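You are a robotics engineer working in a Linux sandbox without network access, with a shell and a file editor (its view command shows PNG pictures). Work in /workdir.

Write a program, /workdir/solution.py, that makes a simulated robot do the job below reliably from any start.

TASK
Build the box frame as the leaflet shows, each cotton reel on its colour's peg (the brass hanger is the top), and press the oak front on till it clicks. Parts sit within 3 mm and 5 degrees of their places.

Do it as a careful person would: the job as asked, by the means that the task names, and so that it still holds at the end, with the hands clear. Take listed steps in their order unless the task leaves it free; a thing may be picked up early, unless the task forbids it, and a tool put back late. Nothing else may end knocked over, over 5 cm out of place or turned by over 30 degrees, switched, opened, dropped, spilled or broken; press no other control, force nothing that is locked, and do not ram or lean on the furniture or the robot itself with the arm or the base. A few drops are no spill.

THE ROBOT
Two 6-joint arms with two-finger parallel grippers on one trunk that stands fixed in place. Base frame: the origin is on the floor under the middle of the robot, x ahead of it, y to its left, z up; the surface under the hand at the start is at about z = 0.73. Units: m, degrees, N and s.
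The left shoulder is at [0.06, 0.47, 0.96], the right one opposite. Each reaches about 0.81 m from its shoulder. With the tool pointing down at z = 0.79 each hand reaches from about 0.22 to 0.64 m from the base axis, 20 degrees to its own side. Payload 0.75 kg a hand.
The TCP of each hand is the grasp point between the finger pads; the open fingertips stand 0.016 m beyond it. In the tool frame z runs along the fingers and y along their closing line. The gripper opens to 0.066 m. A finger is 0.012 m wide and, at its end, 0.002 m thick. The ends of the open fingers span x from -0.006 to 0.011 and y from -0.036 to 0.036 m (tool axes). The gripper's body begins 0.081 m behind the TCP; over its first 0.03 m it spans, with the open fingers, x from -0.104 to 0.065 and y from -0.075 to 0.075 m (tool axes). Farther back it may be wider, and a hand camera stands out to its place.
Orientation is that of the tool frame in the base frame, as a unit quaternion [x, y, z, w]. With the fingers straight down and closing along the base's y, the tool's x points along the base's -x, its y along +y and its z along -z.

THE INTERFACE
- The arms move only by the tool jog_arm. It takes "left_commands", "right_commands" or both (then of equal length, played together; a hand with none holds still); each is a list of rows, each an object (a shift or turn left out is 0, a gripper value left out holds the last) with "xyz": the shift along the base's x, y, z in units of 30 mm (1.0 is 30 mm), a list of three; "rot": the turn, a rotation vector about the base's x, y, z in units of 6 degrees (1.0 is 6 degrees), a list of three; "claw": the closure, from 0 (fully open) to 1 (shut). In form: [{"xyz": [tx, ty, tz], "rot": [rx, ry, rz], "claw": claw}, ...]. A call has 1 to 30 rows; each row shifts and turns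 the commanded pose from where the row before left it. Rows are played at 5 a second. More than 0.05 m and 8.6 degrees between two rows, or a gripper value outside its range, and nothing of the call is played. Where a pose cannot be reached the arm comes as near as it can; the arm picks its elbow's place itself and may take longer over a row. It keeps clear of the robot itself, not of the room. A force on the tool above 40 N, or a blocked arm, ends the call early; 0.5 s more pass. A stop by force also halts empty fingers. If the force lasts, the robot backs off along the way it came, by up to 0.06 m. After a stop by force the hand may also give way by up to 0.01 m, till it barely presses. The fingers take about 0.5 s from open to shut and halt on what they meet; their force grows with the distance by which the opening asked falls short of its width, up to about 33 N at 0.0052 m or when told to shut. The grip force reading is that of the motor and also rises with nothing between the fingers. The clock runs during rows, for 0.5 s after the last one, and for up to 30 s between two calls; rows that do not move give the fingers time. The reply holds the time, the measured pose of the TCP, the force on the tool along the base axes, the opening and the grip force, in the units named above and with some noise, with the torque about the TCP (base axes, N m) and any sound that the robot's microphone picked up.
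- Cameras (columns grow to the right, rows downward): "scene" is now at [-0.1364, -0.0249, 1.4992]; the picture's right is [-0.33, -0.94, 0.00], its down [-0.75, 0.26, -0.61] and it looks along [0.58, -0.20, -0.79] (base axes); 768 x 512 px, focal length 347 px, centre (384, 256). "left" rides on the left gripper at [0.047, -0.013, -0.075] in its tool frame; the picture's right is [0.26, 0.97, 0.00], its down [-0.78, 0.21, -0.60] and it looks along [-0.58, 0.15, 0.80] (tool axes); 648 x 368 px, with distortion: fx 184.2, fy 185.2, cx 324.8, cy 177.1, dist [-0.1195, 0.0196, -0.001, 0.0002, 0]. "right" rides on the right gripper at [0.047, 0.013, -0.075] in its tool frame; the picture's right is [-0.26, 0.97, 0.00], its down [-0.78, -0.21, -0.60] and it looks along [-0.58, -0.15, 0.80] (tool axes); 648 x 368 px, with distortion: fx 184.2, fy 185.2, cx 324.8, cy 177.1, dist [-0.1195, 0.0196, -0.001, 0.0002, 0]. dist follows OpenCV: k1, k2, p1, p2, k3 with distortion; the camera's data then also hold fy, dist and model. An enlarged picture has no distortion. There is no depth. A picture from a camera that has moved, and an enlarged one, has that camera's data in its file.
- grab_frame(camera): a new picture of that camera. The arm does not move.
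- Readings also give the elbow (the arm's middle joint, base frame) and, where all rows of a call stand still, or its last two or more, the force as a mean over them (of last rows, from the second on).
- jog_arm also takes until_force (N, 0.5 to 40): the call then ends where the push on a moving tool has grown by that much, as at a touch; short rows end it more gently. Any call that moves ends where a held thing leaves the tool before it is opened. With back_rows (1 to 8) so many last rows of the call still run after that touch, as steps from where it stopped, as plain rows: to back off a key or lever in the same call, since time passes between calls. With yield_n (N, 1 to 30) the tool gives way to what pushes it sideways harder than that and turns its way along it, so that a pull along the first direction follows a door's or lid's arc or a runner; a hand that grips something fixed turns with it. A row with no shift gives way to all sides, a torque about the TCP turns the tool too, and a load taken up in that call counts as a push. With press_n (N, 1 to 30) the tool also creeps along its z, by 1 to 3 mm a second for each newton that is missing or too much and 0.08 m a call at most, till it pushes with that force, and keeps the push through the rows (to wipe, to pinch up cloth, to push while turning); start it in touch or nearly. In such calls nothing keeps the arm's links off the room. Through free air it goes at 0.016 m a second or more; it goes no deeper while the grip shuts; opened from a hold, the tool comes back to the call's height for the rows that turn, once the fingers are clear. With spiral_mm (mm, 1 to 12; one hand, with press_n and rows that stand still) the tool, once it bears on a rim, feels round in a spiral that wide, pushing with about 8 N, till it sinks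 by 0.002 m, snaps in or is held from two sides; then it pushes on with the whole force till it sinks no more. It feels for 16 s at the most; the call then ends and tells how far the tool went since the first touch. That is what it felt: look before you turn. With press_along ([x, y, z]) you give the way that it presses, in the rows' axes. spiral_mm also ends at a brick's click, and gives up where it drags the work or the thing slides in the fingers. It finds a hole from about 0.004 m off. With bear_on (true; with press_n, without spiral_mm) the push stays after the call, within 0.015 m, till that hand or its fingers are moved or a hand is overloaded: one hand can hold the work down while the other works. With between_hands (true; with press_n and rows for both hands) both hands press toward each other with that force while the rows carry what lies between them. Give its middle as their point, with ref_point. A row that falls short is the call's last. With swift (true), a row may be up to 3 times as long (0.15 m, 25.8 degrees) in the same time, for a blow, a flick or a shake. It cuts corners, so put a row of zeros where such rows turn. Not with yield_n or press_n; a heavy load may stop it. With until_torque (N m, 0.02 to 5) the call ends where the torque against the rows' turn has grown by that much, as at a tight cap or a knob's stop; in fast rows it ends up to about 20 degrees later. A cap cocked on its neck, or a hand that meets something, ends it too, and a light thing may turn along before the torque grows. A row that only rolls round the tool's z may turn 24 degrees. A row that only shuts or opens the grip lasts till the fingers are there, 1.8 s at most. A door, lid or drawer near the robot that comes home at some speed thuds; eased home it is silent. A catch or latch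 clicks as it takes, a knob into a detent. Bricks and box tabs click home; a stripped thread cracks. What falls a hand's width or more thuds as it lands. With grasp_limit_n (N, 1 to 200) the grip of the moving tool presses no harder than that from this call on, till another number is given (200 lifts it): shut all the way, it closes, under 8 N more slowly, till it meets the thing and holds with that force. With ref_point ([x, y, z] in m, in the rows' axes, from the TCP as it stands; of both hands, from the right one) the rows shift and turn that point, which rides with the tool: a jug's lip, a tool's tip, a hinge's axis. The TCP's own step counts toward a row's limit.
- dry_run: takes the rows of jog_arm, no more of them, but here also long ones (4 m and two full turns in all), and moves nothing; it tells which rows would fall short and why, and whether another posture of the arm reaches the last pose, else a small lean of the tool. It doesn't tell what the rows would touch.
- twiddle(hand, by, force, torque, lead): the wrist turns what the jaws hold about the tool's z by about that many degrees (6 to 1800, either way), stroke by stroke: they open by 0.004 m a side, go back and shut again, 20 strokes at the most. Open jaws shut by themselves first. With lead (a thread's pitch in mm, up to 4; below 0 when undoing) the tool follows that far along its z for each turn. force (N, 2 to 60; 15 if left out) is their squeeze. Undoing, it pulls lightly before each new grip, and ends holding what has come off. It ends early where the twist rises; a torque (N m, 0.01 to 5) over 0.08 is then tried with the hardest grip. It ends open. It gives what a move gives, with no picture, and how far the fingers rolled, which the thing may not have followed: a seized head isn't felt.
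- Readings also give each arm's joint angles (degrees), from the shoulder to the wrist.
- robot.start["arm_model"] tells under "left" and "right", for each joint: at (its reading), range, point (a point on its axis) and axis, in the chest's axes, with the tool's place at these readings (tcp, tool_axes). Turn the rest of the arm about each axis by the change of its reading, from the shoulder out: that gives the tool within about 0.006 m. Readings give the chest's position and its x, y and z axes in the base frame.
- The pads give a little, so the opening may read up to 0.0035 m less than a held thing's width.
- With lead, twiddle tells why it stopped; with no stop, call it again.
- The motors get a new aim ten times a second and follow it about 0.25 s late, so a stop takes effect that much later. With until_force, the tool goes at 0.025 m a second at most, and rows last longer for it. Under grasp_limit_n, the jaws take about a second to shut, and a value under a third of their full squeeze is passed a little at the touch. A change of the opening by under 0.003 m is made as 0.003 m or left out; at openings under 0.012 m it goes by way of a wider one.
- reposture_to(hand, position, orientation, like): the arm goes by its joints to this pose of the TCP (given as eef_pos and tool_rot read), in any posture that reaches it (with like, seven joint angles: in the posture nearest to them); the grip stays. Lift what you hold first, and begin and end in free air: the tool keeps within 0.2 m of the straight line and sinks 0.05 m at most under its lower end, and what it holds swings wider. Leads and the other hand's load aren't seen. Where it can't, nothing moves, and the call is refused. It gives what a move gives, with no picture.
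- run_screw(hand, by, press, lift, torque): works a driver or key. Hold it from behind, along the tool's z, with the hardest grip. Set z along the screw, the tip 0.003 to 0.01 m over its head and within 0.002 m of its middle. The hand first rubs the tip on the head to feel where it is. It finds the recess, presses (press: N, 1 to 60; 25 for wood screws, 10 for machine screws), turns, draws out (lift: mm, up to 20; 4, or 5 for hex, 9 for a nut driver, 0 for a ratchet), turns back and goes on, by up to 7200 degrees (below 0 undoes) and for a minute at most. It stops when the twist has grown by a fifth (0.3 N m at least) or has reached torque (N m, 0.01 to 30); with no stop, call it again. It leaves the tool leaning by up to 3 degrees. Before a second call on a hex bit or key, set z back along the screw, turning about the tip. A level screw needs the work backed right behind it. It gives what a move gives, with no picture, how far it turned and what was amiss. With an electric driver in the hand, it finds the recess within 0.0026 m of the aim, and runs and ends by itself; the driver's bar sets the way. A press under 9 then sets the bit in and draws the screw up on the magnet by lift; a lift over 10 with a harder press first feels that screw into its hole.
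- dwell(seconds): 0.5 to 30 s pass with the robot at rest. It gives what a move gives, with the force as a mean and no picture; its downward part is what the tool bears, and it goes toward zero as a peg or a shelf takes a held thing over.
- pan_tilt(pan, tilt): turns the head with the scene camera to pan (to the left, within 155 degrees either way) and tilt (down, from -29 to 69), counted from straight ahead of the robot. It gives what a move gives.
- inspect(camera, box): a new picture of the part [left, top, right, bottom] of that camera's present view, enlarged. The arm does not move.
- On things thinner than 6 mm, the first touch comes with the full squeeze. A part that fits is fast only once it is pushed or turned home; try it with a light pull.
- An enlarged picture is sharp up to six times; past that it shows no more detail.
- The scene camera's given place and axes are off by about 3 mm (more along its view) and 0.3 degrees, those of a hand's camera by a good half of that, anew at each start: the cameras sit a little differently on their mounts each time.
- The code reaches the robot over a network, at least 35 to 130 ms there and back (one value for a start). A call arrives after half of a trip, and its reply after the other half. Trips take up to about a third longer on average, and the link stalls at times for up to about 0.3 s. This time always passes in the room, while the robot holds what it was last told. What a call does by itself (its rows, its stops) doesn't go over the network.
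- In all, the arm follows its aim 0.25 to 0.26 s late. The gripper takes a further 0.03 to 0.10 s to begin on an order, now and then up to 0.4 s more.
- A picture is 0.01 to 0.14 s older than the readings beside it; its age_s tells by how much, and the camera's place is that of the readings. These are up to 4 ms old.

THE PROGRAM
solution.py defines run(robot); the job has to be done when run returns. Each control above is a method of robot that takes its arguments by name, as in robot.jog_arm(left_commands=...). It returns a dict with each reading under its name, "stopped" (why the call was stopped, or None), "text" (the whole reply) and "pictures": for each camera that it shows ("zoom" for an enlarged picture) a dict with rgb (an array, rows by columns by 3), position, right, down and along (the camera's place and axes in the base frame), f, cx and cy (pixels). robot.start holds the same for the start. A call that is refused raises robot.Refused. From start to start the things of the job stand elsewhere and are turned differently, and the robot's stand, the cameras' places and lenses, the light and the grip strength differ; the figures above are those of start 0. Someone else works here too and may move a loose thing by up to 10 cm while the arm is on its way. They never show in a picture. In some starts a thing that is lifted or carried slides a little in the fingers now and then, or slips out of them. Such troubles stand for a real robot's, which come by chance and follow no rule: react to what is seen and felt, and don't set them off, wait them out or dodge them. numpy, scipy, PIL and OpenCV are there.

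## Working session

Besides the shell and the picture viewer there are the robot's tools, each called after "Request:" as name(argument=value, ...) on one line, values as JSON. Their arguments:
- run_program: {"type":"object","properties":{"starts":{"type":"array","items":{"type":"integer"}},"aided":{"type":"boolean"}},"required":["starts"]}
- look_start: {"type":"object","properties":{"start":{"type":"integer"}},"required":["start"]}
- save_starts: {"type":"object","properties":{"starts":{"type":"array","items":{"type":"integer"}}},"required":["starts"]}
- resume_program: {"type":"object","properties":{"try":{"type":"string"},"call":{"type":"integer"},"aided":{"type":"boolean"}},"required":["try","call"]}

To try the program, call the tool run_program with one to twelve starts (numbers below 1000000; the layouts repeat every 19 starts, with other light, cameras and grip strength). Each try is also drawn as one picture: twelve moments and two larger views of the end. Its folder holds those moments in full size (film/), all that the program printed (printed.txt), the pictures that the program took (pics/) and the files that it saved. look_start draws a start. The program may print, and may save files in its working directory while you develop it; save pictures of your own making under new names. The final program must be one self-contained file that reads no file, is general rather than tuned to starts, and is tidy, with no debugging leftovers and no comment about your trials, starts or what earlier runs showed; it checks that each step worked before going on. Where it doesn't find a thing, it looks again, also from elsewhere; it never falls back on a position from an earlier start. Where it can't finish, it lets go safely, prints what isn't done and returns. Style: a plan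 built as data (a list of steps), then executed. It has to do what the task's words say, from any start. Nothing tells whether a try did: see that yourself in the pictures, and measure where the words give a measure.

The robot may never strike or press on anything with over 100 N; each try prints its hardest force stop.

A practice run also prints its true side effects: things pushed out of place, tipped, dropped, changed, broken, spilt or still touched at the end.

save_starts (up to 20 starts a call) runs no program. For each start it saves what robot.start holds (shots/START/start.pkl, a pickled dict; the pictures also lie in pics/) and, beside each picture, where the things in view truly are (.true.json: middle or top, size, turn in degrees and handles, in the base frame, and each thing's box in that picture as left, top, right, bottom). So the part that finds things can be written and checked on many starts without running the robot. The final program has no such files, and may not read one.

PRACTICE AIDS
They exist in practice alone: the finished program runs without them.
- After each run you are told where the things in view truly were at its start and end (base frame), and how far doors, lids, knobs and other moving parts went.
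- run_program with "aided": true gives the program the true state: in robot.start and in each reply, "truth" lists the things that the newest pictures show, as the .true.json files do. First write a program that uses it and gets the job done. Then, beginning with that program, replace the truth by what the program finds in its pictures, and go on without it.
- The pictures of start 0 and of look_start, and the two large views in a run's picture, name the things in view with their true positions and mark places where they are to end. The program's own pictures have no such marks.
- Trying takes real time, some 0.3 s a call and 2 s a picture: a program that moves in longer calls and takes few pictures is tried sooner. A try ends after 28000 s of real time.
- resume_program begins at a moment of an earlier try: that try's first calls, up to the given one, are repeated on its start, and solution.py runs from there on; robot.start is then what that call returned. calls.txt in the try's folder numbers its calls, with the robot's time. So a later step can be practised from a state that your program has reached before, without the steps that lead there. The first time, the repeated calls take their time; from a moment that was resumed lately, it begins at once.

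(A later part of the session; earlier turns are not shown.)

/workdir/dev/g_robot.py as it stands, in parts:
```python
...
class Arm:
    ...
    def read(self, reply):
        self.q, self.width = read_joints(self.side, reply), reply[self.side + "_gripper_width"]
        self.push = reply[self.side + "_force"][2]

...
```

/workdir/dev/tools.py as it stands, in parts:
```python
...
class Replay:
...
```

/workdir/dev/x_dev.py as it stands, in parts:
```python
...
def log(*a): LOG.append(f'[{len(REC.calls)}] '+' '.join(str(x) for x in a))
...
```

View /tmp/a.png

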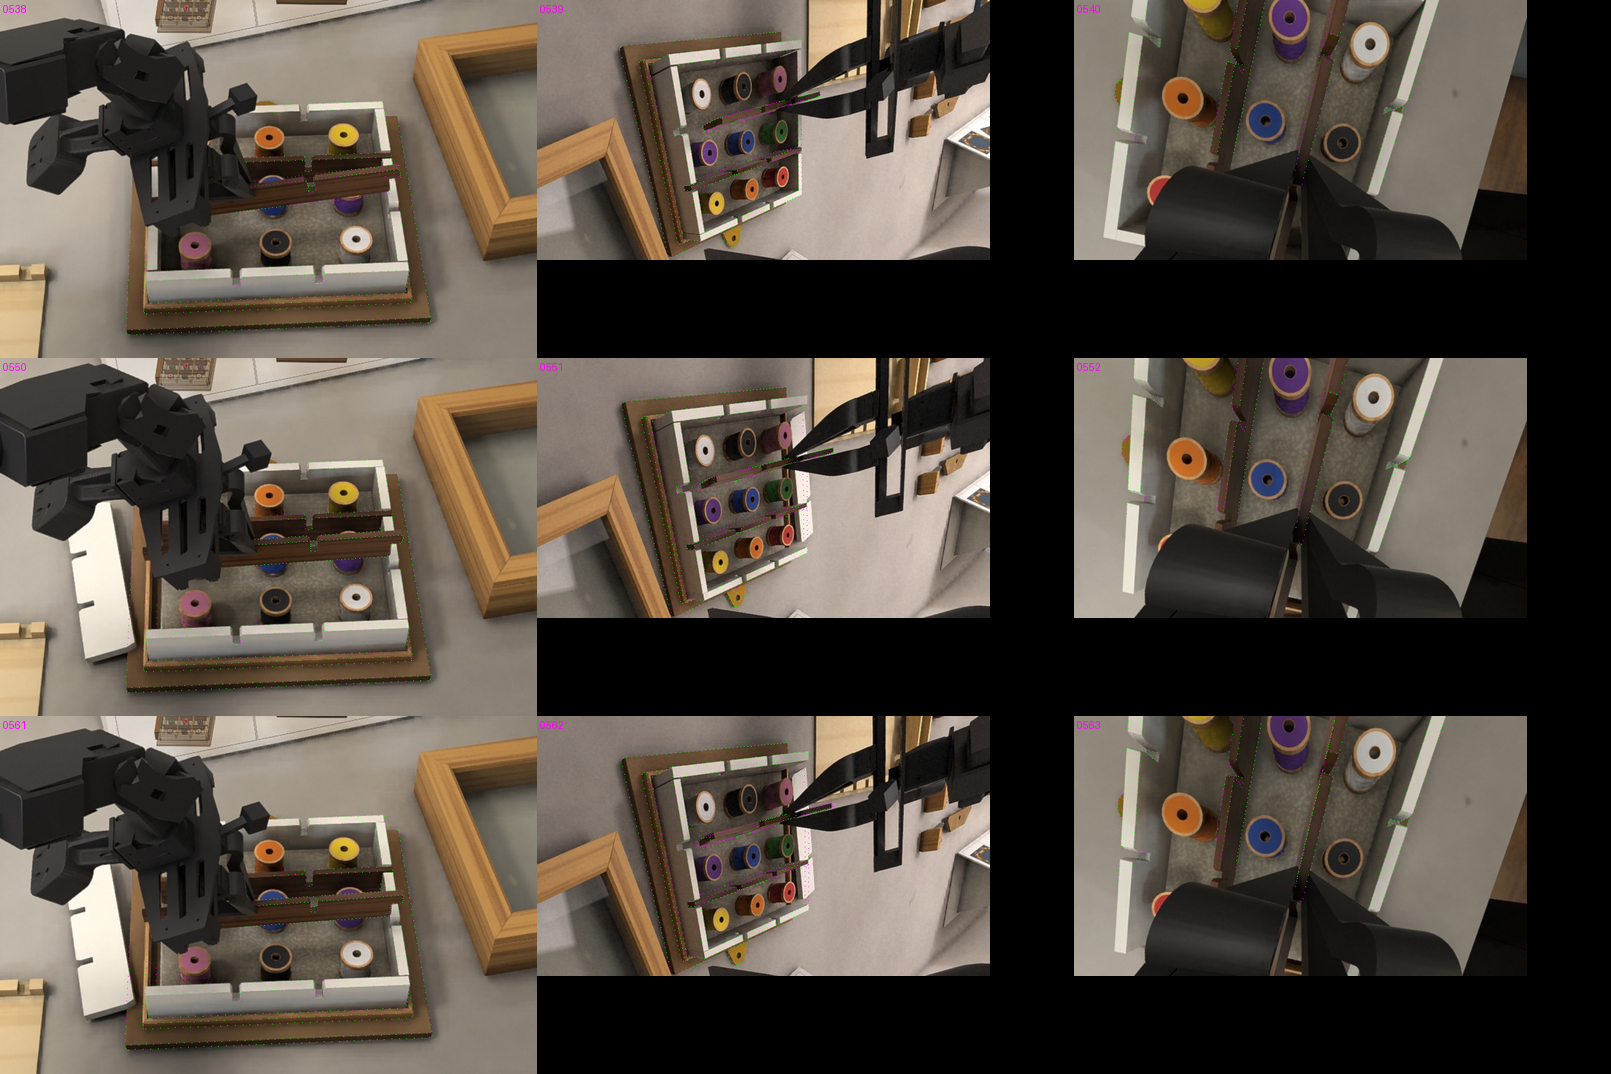

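```bash
cd /workdir && cat > /tmp/lg.sh <<'E'
#!/bin/bash
# lg.sh run from to [grep -v pattern]
awk -F'[][]' -v a=$2 -v b=$3 '$2>=a && $2<=b' /workdir/runs/$1/log.txt | sed 's/  */ /g' | grep -v "wide.*\]$" | grep -v "${4:-fingers}" | cut -c1-170
E
chmod +x /tmp/lg.sh; /tmp/lg.sh 030_start46 30 40; echo; /tmp/lg.sh 030_start46 425 449 " back\|fingers"; echo;  /tmp/lg.sh 030_start39 425 450 " back\|fingers"; echo; /tmp/lg.sh 030_start53 295 302; python3 - <<'E'
exec(open('/workdir/dev/tools.py').read())
R=Replay('030_start53')
for n in list(range(298,303))+list(range(309,313))+list(range(320,328)):
    nm,kw,r=R.calls[n-1]
    if nm=='jog_arm': print(n,len(kw['right_commands']),np.sum([x['xyz'] for x in kw['right_commands']],0)*30,r['right_eef_pos'],r['right_force'],r['right_gripper_width'],r['right_joint angles'])
E
```

```text
[30] fit right back 0.82 n523 [-0.8 0. 0.1 0.1 0.3 0.1] *
[30] STEP 2 fit red reel
[30] PLAN red reel right c0.0 tip[ 0. 0. -3.] lean8 cam165 | None | right c0.2 tip[ 0. 0. -3.] lean8 cam165
[32] fit scene red reel 0.91 n65 [-0. -0.1 -0. 0. -0. -0. ] *
[32] fit scene orange reel 0.92 n49 [ 0.1 -0.1 0. -0. -0. 0. ] *
[32] fit scene green reel 0.90 n76 [ 0. -0.1 0. -0. 0. -0. ] *
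[32] fit scene pink reel 0.89 n77 [ 0.1 0. 0. -0. -0. 0. ] *
[32] fit scene white reel 0.83 n61 [ 0. -0. 0. -0. 0. -0.] *
[32] fit scene oak front 0.05 n42 [ 0.3 0.1 0.2 -0. -0. 0. ]
[32] TROUBLE step 2 Lost the oak front is not where it was fit fetch take seize approach glance
[33] grip right 48.9 0.049
[38] fit scene oak front 0.87 n378 [ 0.7 -0.3 -0.8 0.1 0. 0. ] *
[38] FIND oak front True [ 569. -490.4 729.9 0. -0. 104.4]
[38] PLAN red reel right c0.0 tip[ 0. 0. -3.] lean16 cam135 | None | right c0.0 tip[ 0. 0. -3.] lean16 cam135
[40] fit scene red reel 0.93 n66 [ 0. 0. -0. 0. -0. -0.] *
[40] fit scene orange reel 0.89 n48 [-0. -0. 0. -0. -0. 0.] *
[40] fit scene green reel 0.91 n77 [-0. -0. 0. 0. 0. -0.] *
[40] fit scene pink reel 0.89 n76 [-0. 0. -0. -0. -0. 0.] *
[40] fit scene white reel 0.82 n60 [ 0. 0. 0. 0. 0. -0.] *

[425] settled [ 0.5 0.2 -1. -0.1 -0.2 -0.1]
[426] fit left rack 0.56 n297 [ 0. 0.2 0.1 0.1 -0. 0. ] *
[426] fit left right lining 0.82 n90 [ 0. 0. 0.1 -0. 0. -0.1] *
[426] settled [ 0.5 0.1 -1. -0.2 -0.2 -0.1]
[429] grip left 0.0 0.0067
[432] fit scene right lining 0.72 n42 [-0.1 1.3 -2.1 -0. 0.1 0. ] *
[433] fit right right lining 0.81 n124 [-1.7 0.4 3.6 -0.4 -0.1 -0.2] *
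[434] fit left right lining 0.85 n49 [-0. 0. 0.3 0. 0.3 -0.2] *
[435] settled [ 0.4 -0.8 -0.9 0.3 -0.1 -0.1]
[436] fit scene right lining 0.77 n40 [-0.2 0.9 -1.2 0.1 0.1 0.1] *
[437] fit right right lining 0.86 n70 [-0.3 0.1 1. -0. -0. -0. ] *
[438] fit left right lining 0.87 n53 [-0. 0. 0.1 0.1 0. -0.1] *
[438] settled [ 0.2 -0.4 -0.2 0.4 -0. -0.1]
[444] LOWER -0.5 [ 0.4 0.3 -0.5 0.2 -0.1 -0. ] [0.6, -2.5, 6.3]
[445] grip left 18.7 0.0188
[447] fit scene right lining 0.78 n36 [ 0.2 0.4 0. 0. -0. -0. ] *
[448] fit right right lining 1.00 n103 [ 0.4 0. -0. -0.1 -0. -0.1] *
[449] fit left right lining 0.73 n41 [ 0.2 -0.2 0.2 -0. 0. 0. ]
[449] fit left right lining wide 0.86 n44 [-0.2 1. 1.6 -1.3 0.1 -0.1] *
[449] MISFIT confirm right lining 3.9 [ 1.3 -0.3 1.5 0.2 1.4 -0.2]
[449] TROUBLE step 15 Trouble the right lining sits badly fit confirm

[425] fit right right lining 0.65 n41 [ 0. 0. -0.2 -0. -0. -0.1] *
[425] settled [ 0.5 0.1 0.2 0. 0.3 -0.3]
[427] grip right 0.0 0.007
[428] grip left 27.0 0.0269
[432] fit scene right lining 0.73 n88 [ 0.2 0. -0.1 -0. -0.2 -0.2] *
[433] fit left right lining 0.73 n68 [-0.7 0. 0.6 -0. 0. -0. ] *
[434] fit right right lining 0.76 n54 [-0.3 0.2 0.2 0.1 0. -0. ] *
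[435] settled [ 1.3 0.2 2.2 -0. -0.5 0.1]
[436] fit scene right lining 0.74 n91 [ 0.4 -0.5 0.5 -0.1 -0. 0. ] *
[437] fit left right lining 0.70 n67 [-0.1 -0.1 0.4 -0. 0. -0. ] *
[438] fit right right lining 0.76 n54 [-0. 0. 0. 0. -0. 0.] *
[439] settled [ 0. 0.1 1.8 -0.1 0.3 0. ]
[445] LOWER -0.2 [-0.7 0.2 -0.2 0. 0. -0.1] [0.0, -0.3, 6.6]
[446] grip right 17.0 0.0168
[448] fit scene right lining 0.98 n96 [-0.6 0.1 -0.4 -0.1 0.1 0. ] *
[449] fit left right lining 0.76 n65 [-0.2 -0. -0. -0.1 -0. -0. ] *
[450] fit right right lining 0.76 n73 [-0.2 0.1 0.4 -0. 0. -0.1]
[450] fit right right lining wide 0.89 n76 [ 1. 0.4 2.6 0.1 -3. 0.2] *
[450] MISFIT confirm right lining 6.5 [ 0.6 0.4 2.2 -0.1 -2.9 0.3]
[450] TROUBLE step 15 Trouble the right lining sits badly fit confirm

[296] fit scene back 0.80 n499 [ 0.1 0.1 0. -0. -0. -0. ] *
[296] fit scene oak front 0.99 n360 [ 0. 0.1 -0. -0. 0. -0. ] *
[297] fit right back 0.80 n167 [ 0.3 -0.3 -0.1 -0.1 -0. -0. ] *
[298] settled [-1. 0.1 -1.9 -0. 0.2 0. ]
[299] fit right back 0.79 n156 [-0.1 -0.1 -0.4 -0. 0. -0. ] *
[299] settled [-0.9 0.2 -1.7 0. 0.2 0.1]
[302] > stopped in row 1 (right hand): the force on the tool passed its limit at 47 N (the readings are from after the stop); the commanded pose is now the measured one
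[302] TROUBLE step 11 Trouble the right arm was stopped: stopped in row 1 (right hand): the force on the tool passed its pull_in shove seize g grip send
298 7 [ -0.65   1.84 -24.62] [0.4263, -0.1846, 0.7789] [4.3, 2.2, 3.4] 0.0188 [39.6, 37.7, 0.0, 89.7, -4.8, 54.0, 43.3]
300 5 [  0.76   0.07 -23.23] [0.4273, -0.1837, 0.765] [-3.5, -2.0, 14.2] 0.0183 [39.6, 39.4, 0.0, 89.8, -4.8, 51.8, 43.2]
301 5 [-0.45 -0.7  -9.25] [0.4276, -0.1832, 0.7649] [-7.9, -5.0, 30.5] 0.0171 [39.6, 39.4, 0.0, 89.9, -4.8, 51.6, 43.2]
302 3 [0. 0. 0.] [0.4286, -0.1799, 0.7651] [-0.8, -2.2, -0.1] 0.0059 [39.7, 39.4, 0.0, 89.8, -4.6, 50.9, 43.4]
309 7 [ -0.09   4.7  -25.9 ] [0.4273, -0.185, 0.7806] [3.9, 2.0, 5.3] 0.019 [39.6, 37.5, 0.0, 89.8, -5.2, 53.9, 43.5]
311 6 [  1.23   2.39 -23.41] [0.4256, -0.1847, 0.7611] [-12.0, -11.6, 14.4] 0.0183 [39.7, 39.9, 0.0, 89.8, -5.1, 51.9, 43.8]
312 4 [ 3.77  1.46 -3.98] [0.4258, -0.1844, 0.7609] [1.3, 0.3, 5.2] 0.0181 [39.7, 40.0, 0.0, 89.6, -5.1, 52.1, 42.8]
321 6 [  0.31   1.15 -25.91] [0.4266, -0.1826, 0.761] [-4.4, -4.4, 16.6] 0.0172 [39.8, 40.1, 0.0, 89.5, -5.2, 51.8, 43.9]
322 3 [ 2.23 -0.65 -4.57] [0.4268, -0.1823, 0.7608] [-8.7, -5.3, 23.9] 0.0165 [39.7, 40.1, 0.0, 89.5, -4.6, 51.6, 42.7]
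323 3 [0. 0. 0.] [0.4284, -0.1819, 0.7571] [-1.4, -0.7, 18.8] 0.0043 [39.5, 40.4, 0.0, 89.7, -4.6, 50.5, 42.9]
324 5 [-17.46 -15.92  16.4 ] [0.4087, -0.1976, 0.7552] [14.2, 14.1, -5.3] 0.0043 [39.5, 36.9, 0.0, 97.4, -4.7, 45.9, 43.8]
327 3 [-8.45 -7.7   0.51] [0.4014, -0.2048, 0.7552] [13.9, 11.2, -8.7] 0.0043 [39.4, 36.1, 0.0, 99.1, -4.7, 46.0, 43.4]
```

```bash
cd /workdir && for r in runs/030_*; do echo $r; grep "STEP\|LOWER" $r/log.txt | sed 's/  */ /g; s/\[ /[/g' | awk '/STEP/{n=$5" "$6" "$7} /LOWER/{ if ($3>2.4) print "  ",$1,n,$3,$4,$5,$7,$8,$9,$10,$11,$12}'; done; grep -h "TOW\|MISFIT draw\|heard\|STEP 2[0-9]\|confirm oak" runs/030_start66/log.txt | sed 's/  */ /g' | cut -c1-170
```

```text
runs/030_start39
runs/030_start46
   [89] orange reel  17.8 [1.2 -0.8 0.5 -0.2 0. ] [2.3, 0.4,
runs/030_start53
   [424] left lining  9.8 [1.5 1.5 0.1 -0.3 -0.1] [-6.3, 8.0, 11.4]
   [547] lower long divider 7.7 [0.6 -1.2 -0.3 -0. 0.6] [-6.6, 9.1, 11.9]
   [558] lower long divider 5.1 [0.8 -0.8 -0.2 -0.3 -0. ] [0.9, -2.8,
   [608] lower long divider 9.3 [-0.8 2.2 0.1 -0.5 0.1] [-0.2, 3.1, 16.7]
   [656] left short divider 15.3 [2.9 -1.1 -0.6 -0.7 -0.1] [-2.9, 3.6, 10.9]
runs/030_start66
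   [130] green reel  15.7 [0.9 0.4 0.4 -0.3 -0. ] [-1.0, -0.6,
   [198] purple reel  16.4 [0.5 0.4 0.2 -0.3 -0.2] [1.6, 0.0, 14.1]
   [233] pink reel  16.2 [1. 1.2 0.3 -0.5 -0. ] [-4.9, -5.9,
   [538] lower long divider 11.2 [3. -0.9 -0.3 -0.5 -0.2] [-0.1, 0.1, 10.6]
[315] TOW err [6.4 5.1 0.1 0. 0. 0.7] slip [ 0.5 2.4 -0.5 -0.2 0.7 -0.4] rel [0. 0. 0. 0. 0. 0.] back [433.4 -72.4]
[318] TOW err [-0. 2.3 0.1 -0. 0. 0.5] slip [ 0.3 2.9 -0.4 -0. -0.2 -0.6] rel [0. 0. 0. 0. 0. 0.] back [410. -83.2]
[608] STEP 20 line_up oak front
[620] TOW err [3. 4.5 0. 0. 0. 2.5] slip [ 0.6 -0.1 0.4 -0.4 -0.4 -1. ] rel [-116. 302.3 -0. 0.1 -0.1 -116.5] back [410.7 -83.7]
[623] TOW err [ 3.6 3. -0.1 -0. 0. 1.5] slip [-0.3 0.1 1.4 -0.4 -0.4 -2.4] rel [ -81.1 315.2 -0.3 0.2 0. -137.8] back [410.7 -83.7]
[626] TOW err [ 5.7 1.1 -0.1 -0. 0. 2.6] slip [-1. -0.1 1.2 -0. -0.1 -4.7] rel [ -47.6 328.4 -0.3 0.2 0. -157. ] back [410.7 -83.7]
[629] TOW err [ 4.8 0.5 -0. -0. 0. 0.9] slip [-4.3 0.1 -0.2 -0. 0.1 -5.8] rel [ -11.1 340.2 -0.2 0.2 0.1 -179.1] back [410.7 -83.7]
[632] TOW err [-8.7 0.3 0. -0. 0. -3.2] slip [-0.5 -0.6 0.2 0.3 0. -2.5] rel [ 2.4 340. -0.2 -0.1 -0.1 176.8] back [410.7 -83.7]
[645] TOW err [-5. -0.1 -0.1 -0. 0. -2.6] slip [ 0.1 0.6 -0.8 0.3 0.1 0.8] rel [ -1.3 340.5 -0.3 -0.1 -0.1 177.4] back [410.7 -83.7]
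[648] TOW err [ 1.6 -0.2 -0.1 -0. 0. 0.7] slip [ 0.7 0.9 -0.7 -0.2 -0. 0.8] rel [ -7.9 340.9 -0.3 0.1 0.1 -179.3] back [410.7 -83.7]
[661] TOW err [-2.7 13.5 0.1 -0. 0. 2.3] slip [ 0.2 1. 5.2 -1.1 0.8 -1.2] rel [0. 0. 0. 0. 0. 0.] back [ 415.4 -135.2]
[664] TOW err [ 2.2 0.7 0.1 -0. 0. 0.5] slip [-0.2 0.7 2.7 -0.3 0.3 -1.5] rel [0. 0. 0. 0. 0. 0.] back [ 422.2 -164.3]
[667] STEP 21 draw_on oak front
[670] MISFIT draw_on oak front 261.1 [ 2.5 260. -12.9 0. -0. 0.4]
[682] TOW err [-1. -1.8 -0.1 0. 0. -0.2] slip [-0.6 -0.6 -0.9 -0. 0. 0. ] rel [ 1.1 248.7 -0.3 -0. -0. -0.2] back [ 422.1 -164.3]
[685] TOW err [-2. 2.1 -0.7 0.3 0.2 0.4] slip [-0.6 -0.7 0.8 0.2 -0.1 0.2] rel [ 1.9 249.5 30.8 -17.5 -0.2 0.3] back [ 422.1 -164.3]
[688] TOW err [ 1.8 -1. -1.7 0.2 -0. 0.5] slip [-0.6 -0.9 0.8 0. 0.1 -0.2] rel [ -1.8 207.9 29.8 -17.3 -0.1 0.5] back [ 422.1 -164.3]
[691] TOW err [-0.7 1.8 -1.3 0. 0.1 -0.4] slip [-0.2 -0.5 1.9 0.2 0.3 0.1] rel [ 0.6 159.9 30.1 -17.2 -0.1 -0.4] back [ 422. -164.2]
[694] TOW err [-0.4 1.8 -0.8 0.3 0.1 -0.3] slip [-0.2 -0.6 2.4 0.1 0. 0.2] rel [ 0.3 158.5 25.7 -14.7 -0.1 -0.3] back [ 422. -164.2]
[699] MISFIT draw_on oak front 180.2 [ 0.4 158.1 13.5 -14.7 -0. -0.3]
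[710] TOW err [-1.3 -1.1 -1.6 -0.1 0.1 -0.1] slip [ 1. -0.4 -0.6 0.2 -0.4 0.3] rel [ 1.3 160.3 29.9 -17. -0.1 -0.2] back [ 422. -164.2]
[713] TOW err [ 2.4 -0.3 -1.5 0.3 -0.3 0.9] slip [ 0.4 -1.7 1.8 0.3 -0.1 -0.9] rel [ -2.4 115. 30. -17.4 0.2 1. ] back [ 422. -164.2]
[716] TOW err [-1.1 1. -0.2 0.2 0.1 -0.5] slip [ 0.8 -0.3 0.2 -0. 0.2 0.1] rel [ 1.1 68.7 31.3 -17.3 -0. -0.5] back [ 422. -164.2]
[719] TOW err [-0.2 0.8 -0.7 0.6 -0.1 -0.4] slip [ 1. -1.6 1. 0.5 -0.3 -0.1] rel [ 0.2 67.5 25.8 -14.9 0.1 -0.4] back [ 422.1 -164.2]
[724] MISFIT draw_on oak front 94.3 [ 0.5 67.2 13.6 -15. 0.1 -0.4]
[734] TOW err [-1.6 -0.1 -1.1 -0.4 0.1 -0.1] slip [ 0.7 0.3 -1.6 0.2 -0.3 0.2] rel [ 1.6 68.3 30.4 -16.7 -0.1 -0.1] back [ 422.1 -164.2]
[734] MISFIT draw_on oak front 2.4 [ 1.6 0.3 -1. 0.4 -0.1 -0.1]
[737] TOW err [ 0.3 -1.4 -0.5 0.2 0.2 -0.2] slip [ 1.2 -0.1 0.3 0.1 0. 0.3] rel [ -0.2 65.7 31. -17.3 -0.2 -0.2] back [ 422.2 -164.2]
[740] TOW err [ 1.6 -8.8 -0.8 -0.7 0.3 -0.2] slip [-0.1 1.6 -1.7 0. 0.1 0.1] rel [ -1.2 44.2 31.2 -16.2 -0.3 -0.2] back [ 422.2 -164.2]
[743] TOW err [-1.4 1.1 1.7 0.2 0.2 0.1] slip [-0.2 1.9 -0.8 0.1 0.4 0.1] rel [ 0.8 0.7 38.1 -14.6 -0.2 0. ] back [ 421.5 -163.7]
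[746] TOW err [-0.7 0.8 2.5 -0. 0.2 0.1] slip [-0.5 1.2 -1.9 0.1 0.2 -0. ] rel [ 0.8 -1.3 27.5 -8. -0.2 0.1] back [ 421.6 -164.2]
[749] TOW err [-0.8 0.8 3.3 0.2 0.1 0.2] slip [-0.5 0.9 -1.5 -0. 0.4 -0.1] rel [ 0.8 -1.7 20.9 -4.3 -0.1 0.2] back [ 421.7 -164.4]
[752] TOW err [-1.2 1.2 2.8 -0. 0.4 0.1] slip [-0.9 0.9 -2.4 -0.1 0.3 -0. ] rel [ 0.8 -2.2 12.6 -0. -0.4 -0. ] back [ 421.3 -164.3]
[757] MISFIT draw_on oak front 2.3 [ 0.5 -2. -0.1 -0. -0.2 0.1]
[757] STEP 22 press oak front
[773] > heard: snap
[777] STEP 23 check oak front
[782] MISFIT confirm oak front 1.4 [-0.3 -0.6 0.2 -0. -0. 0.2]
```

```bash
cd /workdir; ls; ls dev; wc -l dev/*.py; ls runs | tail -8
```

```text
dev
pics
runs
shots
solution.py
start0
a_geom.py
b_solids.py
build.py
bundle.py
c_shapes.py
d_vision.py
e_finder.py
ed.py
f_belief.py
g_robot.py
h_kinds.py
i_bench.py
j_planner.py
k_worker.py
l_builder.py
layouts
m_plan.py
mont.py
par.py
refit.py
sim.py
tools.py
x_base.py
x_base2.py
x_dev.py
x_f2.py
x_f3.py
x_f4.py
x_front.py
x_joint.py
x_main.py
x_survey.py
   155 dev/a_geom.py
   126 dev/b_solids.py
     4 dev/build.py
    23 dev/bundle.py
   104 dev/c_shapes.py
   185 dev/d_vision.py
    86 dev/e_finder.py
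     5 dev/ed.py
    76 dev/f_belief.py
   158 dev/g_robot.py
    62 dev/h_kinds.py
   160 dev/i_bench.py
   190 dev/j_planner.py
   256 dev/k_worker.py
   222 dev/l_builder.py
    44 dev/m_plan.py
    13 dev/mont.py
    87 dev/par.py
    17 dev/refit.py
    42 dev/sim.py
    84 dev/tools.py
    43 dev/x_base.py
    32 dev/x_base2.py
    78 dev/x_dev.py
    46 dev/x_f2.py
    29 dev/x_f3.py
    16 dev/x_f4.py
    43 dev/x_front.py
    14 dev/x_joint.py
    20 dev/x_main.py
     3 dev/x_survey.py
  2423 total
026_start40
027_start40
028_start40
029_start40
030_start39
030_start46
030_start53
030_start66
```

```bash
cd /workdir/dev; cat k_worker.py
```

```text
# ---------------------------------------------------------------- looking and handling

def pointing_down(point, heading=0.0, tilt=0.0):
    return pose(point, (0, 0, heading)) @ turn(x=tilt) @ turn(y=np.pi)


# An idle hand waits where its camera sees the work from the side.
REST = {"left": pointing_down((0.4, 0.3, 1.02), tilt=-38 * DEG), "right": pointing_down((0.4, -0.4, 1.02), tilt=38 * DEG)}


def misfit(thing, T):
    """How far the worst corner of a thing is from where a pose would have it; a reel's spin doesn't count."""
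    corners = thing.kind.hull.corners * ([0, 0, 1] if len(thing.kind.twins) > 2 else 1)
    return norm(apply(thing.T, corners) - apply(T, corners)).max()


class Handler:
    """The skills that the steps of the job are made of."""

    def __init__(self, robot):
        self.bench = Bench(robot)
        self.planner = Planner(self.bench)

    def travel(self, arm, T, opening=None):
        end = arm.reach(T)
        start = arm.run_up(end)
        arm.follow([*self.planner.route(arm, start), *np.linspace(start, end, 3)], opening=opening)

    def is_resting(self, arm):
        return arm.is_at(REST[arm.side], 0.03)

    def rest(self, *arms):
        for arm in arms:
            if not self.is_resting(arm):
                self.travel(arm, REST[arm.side])

    def view(self, camera, middle, width):
        for arm in self.bench.arms:
            arm.drift()
        close = norm(camera.T[:3, 3] - middle) < 0.33
        return View(camera.enlarge(HAND_VIEW) if close else camera.enlarge_at(middle, width))

    def look(self, camera, *things, fingers=False):
        """Take a picture and learn from it; tells for each thing whether it was seen about where it should be."""
        bench = self.bench
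        corners = np.vstack([apply(thing.T, thing.kind.hull.corners) for thing in things])
        middle = (corners.min(0) + corners.max(0)) / 2
        view = self.view(camera, middle, 2 * norm(corners - middle).max() + 0.1)
        if fingers:
            bench.observe_fingers(camera.carrier, view)
        return [bench.observe(camera, view, thing, bench.doubt(thing)) for thing in things]

    def look_round(self, arm, *things):
        """Look from the head, the idle hand and the working one; tells for each thing whether any of them saw it."""
        cameras = (self.bench.head, self.bench.other(arm).camera, arm.camera)
        return [any(seen) for seen in zip(*[self.look(camera, *things) for camera in cameras])]

    def glance(self, point):
        """Make sure that none of the loose things around a point has been moved."""
        bench = self.bench
        view = self.view(bench.head, point, 0.65)
        for thing in bench.load(None):
            if thing.watched and clearance(point[None], [(thing.kind.hull, thing.T)], 0.2) < 0.16:
                if bench.observe(bench.head, view, thing, bench.doubt(thing)) is False:
                    raise Lost(thing)

    def outlooks(self):
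        """Charts of the table: from the head, from the head with the hands elsewhere, and from the hands."""
        bench = self.bench
        self.rest(*bench.arms)
        yield [bench.chart(bench.head, 0.47, y) for y in CHART_MIDDLES]
        for arm, y in zip((bench.right, bench.right, bench.left), CHART_MIDDLES):
            self.rest(bench.other(arm))
            self.travel(arm, pointing_down((0.33, y, 1.06)) @ turn(y=10 * DEG))
            arm.drift()
            yield [bench.chart(bench.head, 0.42, middle) for middle in CHART_MIDDLES if middle != y]
            yield [bench.chart(arm.camera, 0.42, y, 0.7)]

    def seek(self, things, hints=()):
        for charts in self.outlooks():
            for thing in things:
                if not thing.known:
                    self.bench.find(thing, charts, hints)
            if all(thing.known for thing in things):
                return
        raise Lost(next(thing for thing in things if not thing.known))

    def approach(self, arm, thing, g):
        """Bring the open fingers round a thing: from above, or along the fingers if the other hand holds it."""
        bench = self.bench
        held = thing.carrier in bench.arms
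        holder = [thing.carrier] if thing.carrier and not held else []

        def goal(distance):
            return thing.T @ g.tool @ shift(z=-distance) if held else shift(z=distance) @ thing.T @ g.tool

        self.travel(arm, goal(0.05), g.width + REACH_IN)
        if not held:
            self.glance(goal(0)[:3, 3])
        for within in (2 * MM, 1.2 * MM):
            seen = self.look(arm.camera, *holder, thing, fingers=True)
            if not seen[-1]:
                from_afar, = self.look(bench.head, thing)
                if not (held or from_afar or from_afar is None and seen[0]):
                    raise Lost(thing if seen[0] else [*holder, thing][0])
            arm.settle(goal(0.025), within)
        arm.slide(goal(0), 0.006)
        if not arm.is_at(goal(0), 1.5 * MM) or arm.T[2, 3] > goal(1.5 * MM)[2, 3]:
            arm.slide(goal(0), 0.003)

    def seize(self, arm, thing, g):
        self.approach(arm, thing, g)
        arm.grip(0)
        if not max(g.width - 4.5 * MM, EMPTY) < arm.width < g.width + 3 * MM:
            raise Trouble(f"the fingers missed the {thing.name}") if thing.carrier in self.bench.arms else Lost(thing)

    def take(self, arm, thing, g):
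        """Seize a thing. It then rides in this hand, centred and squared by the fingers."""
        self.seize(arm, thing, g)
        thing.pass_to(arm)
        local = thing.local
        if len(thing.kind.twins) > 2:
            across = unit(np.cross(local[:3, 2], np.cross([0, 1, 0], local[:3, 2])))
        else:
            across = local[:3, :3] @ g.tool[:3, 1]
        tip = shift(*FINGERTIP - 6 * MM * UP)
        local = tip @ pose(turn=np.cross(across, [0, 1, 0])) @ inv(tip) @ local
        thing.local = shift(y=-local[1, 3]) @ local
        axes = self.bench.grip_axes(thing)
        rows = np.zeros((6, len(self.bench.belief.spread)))
        rows[:, thing.slot] = axes @ np.diag([1, 0, 1, 0, 1, 0]) @ np.linalg.inv(axes)
        self.bench.belief.recast(thing.slot, rows, axes @ loose((0.7, 0.25, 0.7), (1.5, 1.0, 0.3)))

    def hand_over(self, thing, T, hold):
        giver = thing.carrier
        self.rest(hold.arm)
        self.travel(giver, T @ inv(thing.local))
        self.look_round(giver, thing)
        if misfit(thing, T) > 12 * MM:
            giver.slide(T @ inv(thing.local))
            self.look_round(giver, thing)
        self.take(hold.arm, thing, hold.grasp)
        giver.grip(giver.width + 20 * MM)
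        giver.slide(giver.T @ shift(z=-0.05))
        self.rest(giver)

    def fetch(self, thing, goals):
        """Get a thing into a hand that can bring it to one of the goals; returns which goal that is."""
        first, meeting, last = self.planner.transfer(thing, goals)
        if thing.carrier is not first.arm:
            self.rest(self.bench.other(first.arm))
            self.take(first.arm, thing, first.grasp)
            first.arm.slide(shift(z=0.055) @ first.arm.T, 0.007)
        if meeting is not None:
            self.hand_over(thing, meeting, last)
        return last.choice

    def lower(self, arm, goal):
        """Go straight down to a pose in short steps. Returns the height that is left when something stops it."""
        lag = 0
        while True:
            gap = arm.T[2, 3] - goal[2, 3]
            if gap < -0.5 * MM or lag > (2 * MM if gap < 0.8 * MM else 7 * MM):
                return gap
            step = min(9 * MM - lag, gap + 3 * MM)
            arm.slide(shift(z=-step) @ arm.T, 3 * MM)
            lag = max(0, lag + step - (gap - arm.T[2, 3] + goal[2, 3]) - 0.3 * MM)

    def let_go(self, arm, thing):
        """Open as wide as there is room for, and rise."""
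        scene = self.planner.obstacles(thing)

        def room(spare):
            return min(spare / 2, clearance(apply(arm.T, hand_body(round((arm.width + spare) / MM)).probes), scene) + MM)

        thing.pass_to(None)
        arm.grip(max(arm.width + max(np.arange(6, 21, 2) * MM, key=room), 12.5 * MM))
        arm.slide(shift(z=0.06) @ arm.T, 0.007)

    def set_down(self, thing):
        """Stand a thing on a free spot of the table."""
        spots = self.planner.spots(thing)
        spot = spots[self.fetch(thing, spots)]
        arm = thing.carrier
        self.travel(arm, shift(z=0.04) @ spot @ inv(thing.local))
        self.look_round(arm, thing)
        arm.slide(shift(z=0.015) @ spot @ inv(thing.local))
        self.lower(arm, shift(z=-3 * MM) @ spot @ inv(thing.local))
        self.let_go(arm, thing)
        thing.put(spot, flat(5, 2, spot))

    def insert(self, thing, seat, entry):
        """Put a held thing into its seat on the back; entry is the height over the seat where it first fits in."""
        back, arm = self.bench.back, thing.carrier

        def goal(height):
            return back.T @ shift(z=height) @ seat @ inv(thing.local)

        self.travel(arm, goal(max(entry + 0.02, 0.045)))
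        if not self.look_round(arm, back, thing)[0]:
            raise Lost(back)
        for _ in range(4):
            arm.settle(goal(entry + 5 * MM), 2 * MM)
            self.look_round(arm, back, thing)
            arm.settle(goal(entry + 4 * MM))
            left = self.lower(arm, goal(0))
            back.blur(flat(1, 0.4, back.T))
            if left < 2.5 * MM:
                return self.let_go(arm, thing)
            arm.slide(shift(z=0.02) @ arm.T, 0.007)
            thing.blur(self.bench.doubt(thing) / 3)
        raise Trouble(f"the {thing.name} does not go in")

    def confirm(self, arm, thing, seat):
        """See that a thing sits in its seat; from then on it counts as a part of the back."""
        back = self.bench.back
        thing.put(seat, loose(0.6, 0.5), back)
        thing.pass_to(None)
        if not self.look_round(arm, back, thing)[1]:
            raise Lost(thing)
        if misfit(thing, back.T @ seat) > 3 * MM:
            raise Trouble(f"the {thing.name} sits badly")
        thing.put(seat, loose(0.4, 0.3), back)

    def tow(self, thing, hold, path, *landmarks):
        """Lead a seized thing, which still bears on what is under it, along a path and see where it has got to."""
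        arm, tip = hold.arm, shift(*FINGERTIP)
        meant = hold.grasp.tool @ tip
        grip = nudged(meant, step_between(meant, inv(thing.T) @ arm.T @ tip) * [1, 1, 0, 0, 0, 1]) @ inv(tip)
        try:
            arm.follow([arm.reach(T @ grip) for T in path], 0.008)
        finally:
            lag, T = min((((arm.T - T @ grip)[:3, 3], T) for T in [thing.T, *path]), key=lambda item: norm(item[0]))
            thing.local = shift(*lag[:2]) @ T
            thing.blur(self.bench.doubt(thing) * 0.6)
        for camera in (self.bench.head, self.bench.other(arm).camera):
            self.look(camera, *landmarks, thing)

    def shove(self, thing, goals, grasps):
        """Slide a thing over the table to one of the goals."""
        for _ in range(4):
            if min(misfit(thing, goal) for goal in goals) < 10 * MM:
                return
            hold, path = self.planner.haul(thing, goals, grasps)
            self.rest(self.bench.other(hold.arm))
            self.seize(hold.arm, thing, hold.grasp)
            for first in range(1, len(path), 4):
                self.tow(thing, hold, path[first:first + 4])
            if misfit(thing, path[-1]) > 4 * MM:
                self.tow(thing, hold, path[-1:])
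            self.let_go(hold.arm, thing)
            if not self.look(self.bench.head, thing)[0]:
                raise Lost(thing)
        raise Trouble(f"the {thing.name} does not slide where it should")
```

```bash
cd /workdir/dev; cat l_builder.py m_plan.py
```

```text
# ---------------------------------------------------------------- the steps of the job

BOARD_TOP, STRIP_TOP, DRAW_HEIGHT = 10 * MM, 53 * MM, 63 * MM
COVERING_PLACE = (0.42, -0.165)
RIM_SPOTS = [(110, y) for y in (-95, -48, 0, 48)] + [(x, 95) for x in (110, 55, 0, -55)]
ATTEMPTS = 8


class Ramp:
    """The poses of the front while it is drawn onto the box from the right, its leading edge raised.

    Its rim gives the fingers too little hold to carry it level, so its trailing edge stays down.
    """

    def __init__(self, back):
        self.axes = max(headings(90), key=lambda A: (back.T @ A)[1, 0])
        self.length = 2 * np.abs(self.axes[:3, 0]) @ FRONT.body.high

    def at(self, way, height):
        """In the back's frame, with this way still to go and the leading edge at this height."""
        rise = np.clip(BOARD_TOP - way * height / self.length, 0, min(BOARD_TOP, height))
        slope = np.arcsin((height - rise) / self.length)
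        return self.axes @ pose((-self.length / 2 - way, 0, rise), (0, -slope, 0)) @ shift(self.length / 2) @ inv(self.axes)

    def progress(self, T):
        """The way and the height of a pose in the back's frame."""
        trailing, leading = apply(inv(self.axes) @ T @ self.axes, [[-self.length / 2, 0, 0], [self.length / 2, 0, 0]])
        return -self.length / 2 - trailing[0], leading[2]

    def rests(self):
        """How the front may come to lie if it is let go on its way."""
        return [self.at(way, height) for way in np.arange(0, self.length, 8 * MM) for height in (14 * MM, STRIP_TOP)
                if height == STRIP_TOP or not 10 * MM < way < self.length - 25 * MM]


class Builder(Handler):
    def __init__(self, robot, plan):
        super().__init__(robot)
        self.troubles = (Trouble, robot.Refused)
        self.parts = [self.bench.add(step.name, step.kind) for step in plan if step.kind]

    def carry_out(self, step):
        """Do a step; after a mishap, put things right and take it up again."""
        trouble = None
        for _ in range(ATTEMPTS):
            try:
                if trouble:
                    self.recover(trouble)
                step.action(self, self.bench.named(step.name), step)
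                break
            except self.troubles as error:
                trouble = error
        else:
            raise trouble
        for thing in [self.bench.back, self.bench.rack, *self.parts]:
            thing.watched = True

    def free_hands(self):
        """Note what has slipped out of the hands, and take them off the work."""
        bench = self.bench
        for arm in sorted(bench.arms, key=lambda arm: len(bench.load(arm))):
            for thing in bench.load(arm):
                arm.grip(0)
                if arm.width < EMPTY:
                    thing.pass_to(None)
                    thing.known = False
            if not self.is_resting(arm):
                if not bench.load(arm):
                    arm.grip(arm.width + 10 * MM)
                low = arm.T[2, 3] < TABLE + 0.14 or bench.load(arm)
                clear = shift(z=0.06) @ arm.T if low else arm.T @ shift(z=-0.05)
                if arm.posture_for(clear, 0) is not None:
                    arm.slide(clear, 0.007)
                self.rest(arm)

    def recover(self, trouble):
        bench = self.bench
        self.free_hands()
        if isinstance(trouble, Lost):
            trouble.thing.known = trouble.thing.watched = False
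        for thing in [bench.back, bench.rack, *self.parts]:
            if thing.placed and not thing.known:
                on_box = [bench.back.T @ T for T in Ramp(bench.back).rests()] if thing.kind is FRONT else []
                self.seek([thing], [thing.T, *on_box])

    def give_up(self):
        """Put down whatever is held, and take the hands away."""
        for _ in range(3):
            with contextlib.suppress(*self.troubles):
                self.free_hands()
                for arm in self.bench.arms:
                    for thing in self.bench.load(arm):
                        self.set_down(thing)
                return self.rest(*self.bench.arms)

    def survey(self, *_):
        bench = self.bench
        self.rest(*bench.arms)
        bench.aim_head()
        bench.find_wall(bench.chart(bench.head, 0.47, CHART_MIDDLES[0]))
        strips = [part for part in self.parts if any(part.kind is kind for kind in STRIPS)]
        for strip, y in zip(strips, RACK_SLOTS):
            strip.put(shift(0, y * MM, 6 * MM + strip.kind.body.high[2]), loose((2, 0.4, 0.2), (0.5, 0.1, 0.3)), bench.rack)
        self.seek([bench.back, bench.rack, *self.parts[::-1]])
        self.rest(*bench.arms)
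        bench.find(bench.leaflet, [bench.chart(bench.head, 0.75, y, 1.3) for y in CHART_MIDDLES])

    def gauge(self, *_):
        """Learn each arm's errors by looking at a big thing from a few sides."""
        bench = self.bench
        for arm, thing in ((bench.left, bench.rack), (bench.right, bench.back)):
            self.rest(bench.other(arm))
            toward = (thing.T[:3, 3] - SHOULDER[arm.side]) * [1, 1, 0]
            point = thing.T[:3, 3] - unit(toward) * max(0.04, norm(toward) - 0.5) + 0.15 * UP
            for turned in (0, -60, 60):
                self.travel(arm, pointing_down(point, np.arctan2(toward[1], toward[0]) + turned * DEG))
                if self.look(bench.head, thing) == [False]:
                    raise Lost(thing)
                self.look(arm.camera, thing, fingers=True)

    def fit(self, thing, step):
        seats = [step.seat @ twin for twin in thing.kind.twins]
        try:
            seat = seats[self.fetch(thing, [self.bench.back.T @ seat for seat in seats])]
        except Awkward:
            self.set_down(thing)
            raise
        arm = thing.carrier
        self.insert(thing, seat, step.entry)
        self.confirm(arm, thing, seat)

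    def pull_in(self, back, _):
        """Slide the back by its rim to where both hands reach all over it."""
        x, y = back.T[:2, 3]
        if x > 0.43 or not -0.2 < y < 0:
            goals = [on_table(0.41, np.clip(y, -0.16, -0.04) + aside, yaw_of(back.T)) for aside in np.linspace(-0.06, 0.06, 7)]
            self.shove(back, goals, back.kind.grasps)

    def line_up(self, front, _):
        """Slide the front, then the box, until they lie side by side where the right hand works best."""
        back = self.bench.back
        ramp, place = Ramp(back), on_table(*COVERING_PLACE, yaw_of(back.T))
        self.shove(front, [place @ ramp.at(ramp.length + 0.045, 0) @ twin for twin in FRONT.twins], FRONT.grasps)
        handles = [g._replace(tool=part.local @ g.tool) for part in self.bench.load(back) if part.kind is SHORT_DIVIDER
                   for g in part.kind.grasps if g.cost < 1]
        self.shove(back, [place], handles)

    def draw_on(self, front, _):
        """Draw the front over the box in short strokes, since it creeps out of the fingers, and lower it."""
        back, arm = self.bench.back, self.bench.right
        ramp, self.bench.clicked = Ramp(back), False
        self.rest(self.bench.left)
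        if front.T[:3, 0] @ back.T[:3, 0] < 0:
            front.put(front.T @ turn(z=np.pi), self.bench.doubt(front))
        handles = [g for g in FRONT.grasps if g.tool[:3, 3] @ ramp.axes[:3, 0] > 0.07]

        def tow(*stops):
            self.tow(front, hold, between(*[back.T @ ramp.at(*stop) for stop in stops]), back)

        for _ in range(8):
            for thing, seen in zip((back, front), self.look_round(arm, back, front)):
                if not seen:
                    raise Lost(thing)
            way, height = ramp.progress(inv(back.T) @ front.T)
            if misfit(front, back.T @ shift(z=BOARD_TOP + 2.5 * MM)) < 4.5 * MM:
                return
            stops = ((way, DRAW_HEIGHT), (0, DRAW_HEIGHT), (0, BOARD_TOP))
            hold = self.planner.escort(arm, front, [back.T @ ramp.at(*stop) for stop in stops], handles)
            if not hold.grasp:
                raise Trouble(f"the hand cannot draw the {front.name} all the way")
            self.seize(arm, front, hold.grasp)
            if way > ramp.length + 0.036:
                way = ramp.length + 0.033
                tow((way, 0))
            tow((way, max(height, 0)), (way, DRAW_HEIGHT))
            end = max(way - 0.09, 0.065) if way > 0.08 else -2 * MM
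            if end < 0 and misfit(front, back.T @ ramp.at(way, DRAW_HEIGHT)) > 1.5 * MM:
                tow((way - 4 * MM, DRAW_HEIGHT))
            tow(((way + end) / 2, DRAW_HEIGHT))
            tow((end, DRAW_HEIGHT))
            for height in [STRIP_TOP] if end > 0 else [40 * MM, 25 * MM, BOARD_TOP]:
                tow((max(end, -MM), height))
            self.let_go(arm, front)
        raise Trouble(f"the {front.name} does not drop over the rim of the back")

    def press(self, front, _):
        """Press on opposite spots of the oak rim with both hands, harder and harder, till it clicks."""
        bench = self.bench

        def hold(arm, x, y):
            tips = [grasp((x, y, 54), heading, lean, 0, (lean / 12) ** 2)
                    for heading in range(0, 360, 15) for lean in range(-40, 41, 8)]
            return [*self.planner.holds(arm, front, [front.T], 0, tips), Hold(np.inf, arm, tips[0], 0)][0]

        holds = min(([hold(arm, x, y), hold(bench.other(arm), -x, -y)] for x, y in RIM_SPOTS for arm in bench.arms),
                    key=lambda pair: sum(h.cost + h.grasp.cost for h in pair))
        goals = {}
        for _, arm, g, _ in sorted(holds, key=lambda h: h.arm is bench.left):
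            self.travel(arm, shift(z=0.03) @ front.T @ g.tool, 0)
            for height in (12 * MM, 4 * MM):
                self.look(arm.camera, front)
                arm.settle(shift(z=height) @ front.T @ g.tool, 1.5 * MM)
            goals[arm] = front.T @ g.tool
        unloaded = {arm: (arm.aim, arm.push) for arm in bench.arms}
        for _ in range(30):
            arm = min(bench.arms, key=lambda arm: arm.push - unloaded[arm][1])
            if bench.clicked or arm.push - unloaded[arm][1] > 20:
                break
            arm.slide(shift(z=arm.T[2, 3] - goals[arm][2, 3] - 3 * MM) @ goals[arm], 2 * MM)
        for arm in bench.arms:
            arm.send(np.linspace(arm.aim, unloaded[arm][0], 5))
        for arm in bench.arms:
            arm.slide(shift(z=0.05) @ arm.T)
        if not bench.clicked:
            self.draw_on(front, None)
            raise Trouble(f"the {front.name} does not click")

    def check(self, front, step):
        self.rest(*self.bench.arms)
        self.confirm(self.bench.right, front, step.seat)


# ---------------------------------------------------------------- the plan, as the leaflet has it

Step = namedtuple("Step", "action name kind seat entry", defaults=(None, None, None))


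def seat_at(x, y, z, heading=0):
    """A place in the back's frame (mm, degrees)."""
    return pose(np.array([x, y, z]) * MM, (0, 0, heading * DEG))


PLAN = [
    Step(Builder.survey, "table"),
    Step(Builder.gauge, "arms"),
    *[Step(Builder.fit, f"{colour} reel", reel_kind(colour), seat_at(x, y, 34), 18 * MM)
      for colour, (x, y) in zip(REEL_COLOURS, PEGS)],
    Step(Builder.pull_in, "back"),
    Step(Builder.fit, "top lining", LONG_LINING, seat_at(0, 84, 31), 10 * MM),
    Step(Builder.fit, "bottom lining", LONG_LINING, seat_at(0, -84, 31), 10 * MM),
    Step(Builder.fit, "left lining", SHORT_LINING, seat_at(-99, 0, 31, 90), 42 * MM),
    Step(Builder.fit, "right lining", SHORT_LINING, seat_at(99, 0, 31, 90), 42 * MM),
    Step(Builder.fit, "upper long divider", LONG_DIVIDER, seat_at(0, 27.5, 36), 32 * MM),
    Step(Builder.fit, "lower long divider", LONG_DIVIDER, seat_at(0, -27.5, 36), 32 * MM),
    Step(Builder.fit, "left short divider", SHORT_DIVIDER, seat_at(-32.5, 0, 36, 90), 32 * MM),
    Step(Builder.fit, "right short divider", SHORT_DIVIDER, seat_at(32.5, 0, 36, 90), 32 * MM),
    Step(Builder.line_up, "oak front", FRONT),
    Step(Builder.draw_on, "oak front"),
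    Step(Builder.press, "oak front"),
    Step(Builder.check, "oak front", seat=seat_at(0, 0, 10)),
]


def run(robot):
    builder = Builder(robot, PLAN)
    for done, step in enumerate(PLAN):
        try:
            builder.carry_out(step)
        except builder.troubles as trouble:
            builder.give_up()
            undone = [f"{step.action.__name__.replace('_', ' ')} the {step.name}" for step in PLAN[done:]]
            print(f"Stopped: {trouble}. Not done: {', '.join(undone)}.")
            return
    print("The box frame is built, and its front has clicked home.")
```

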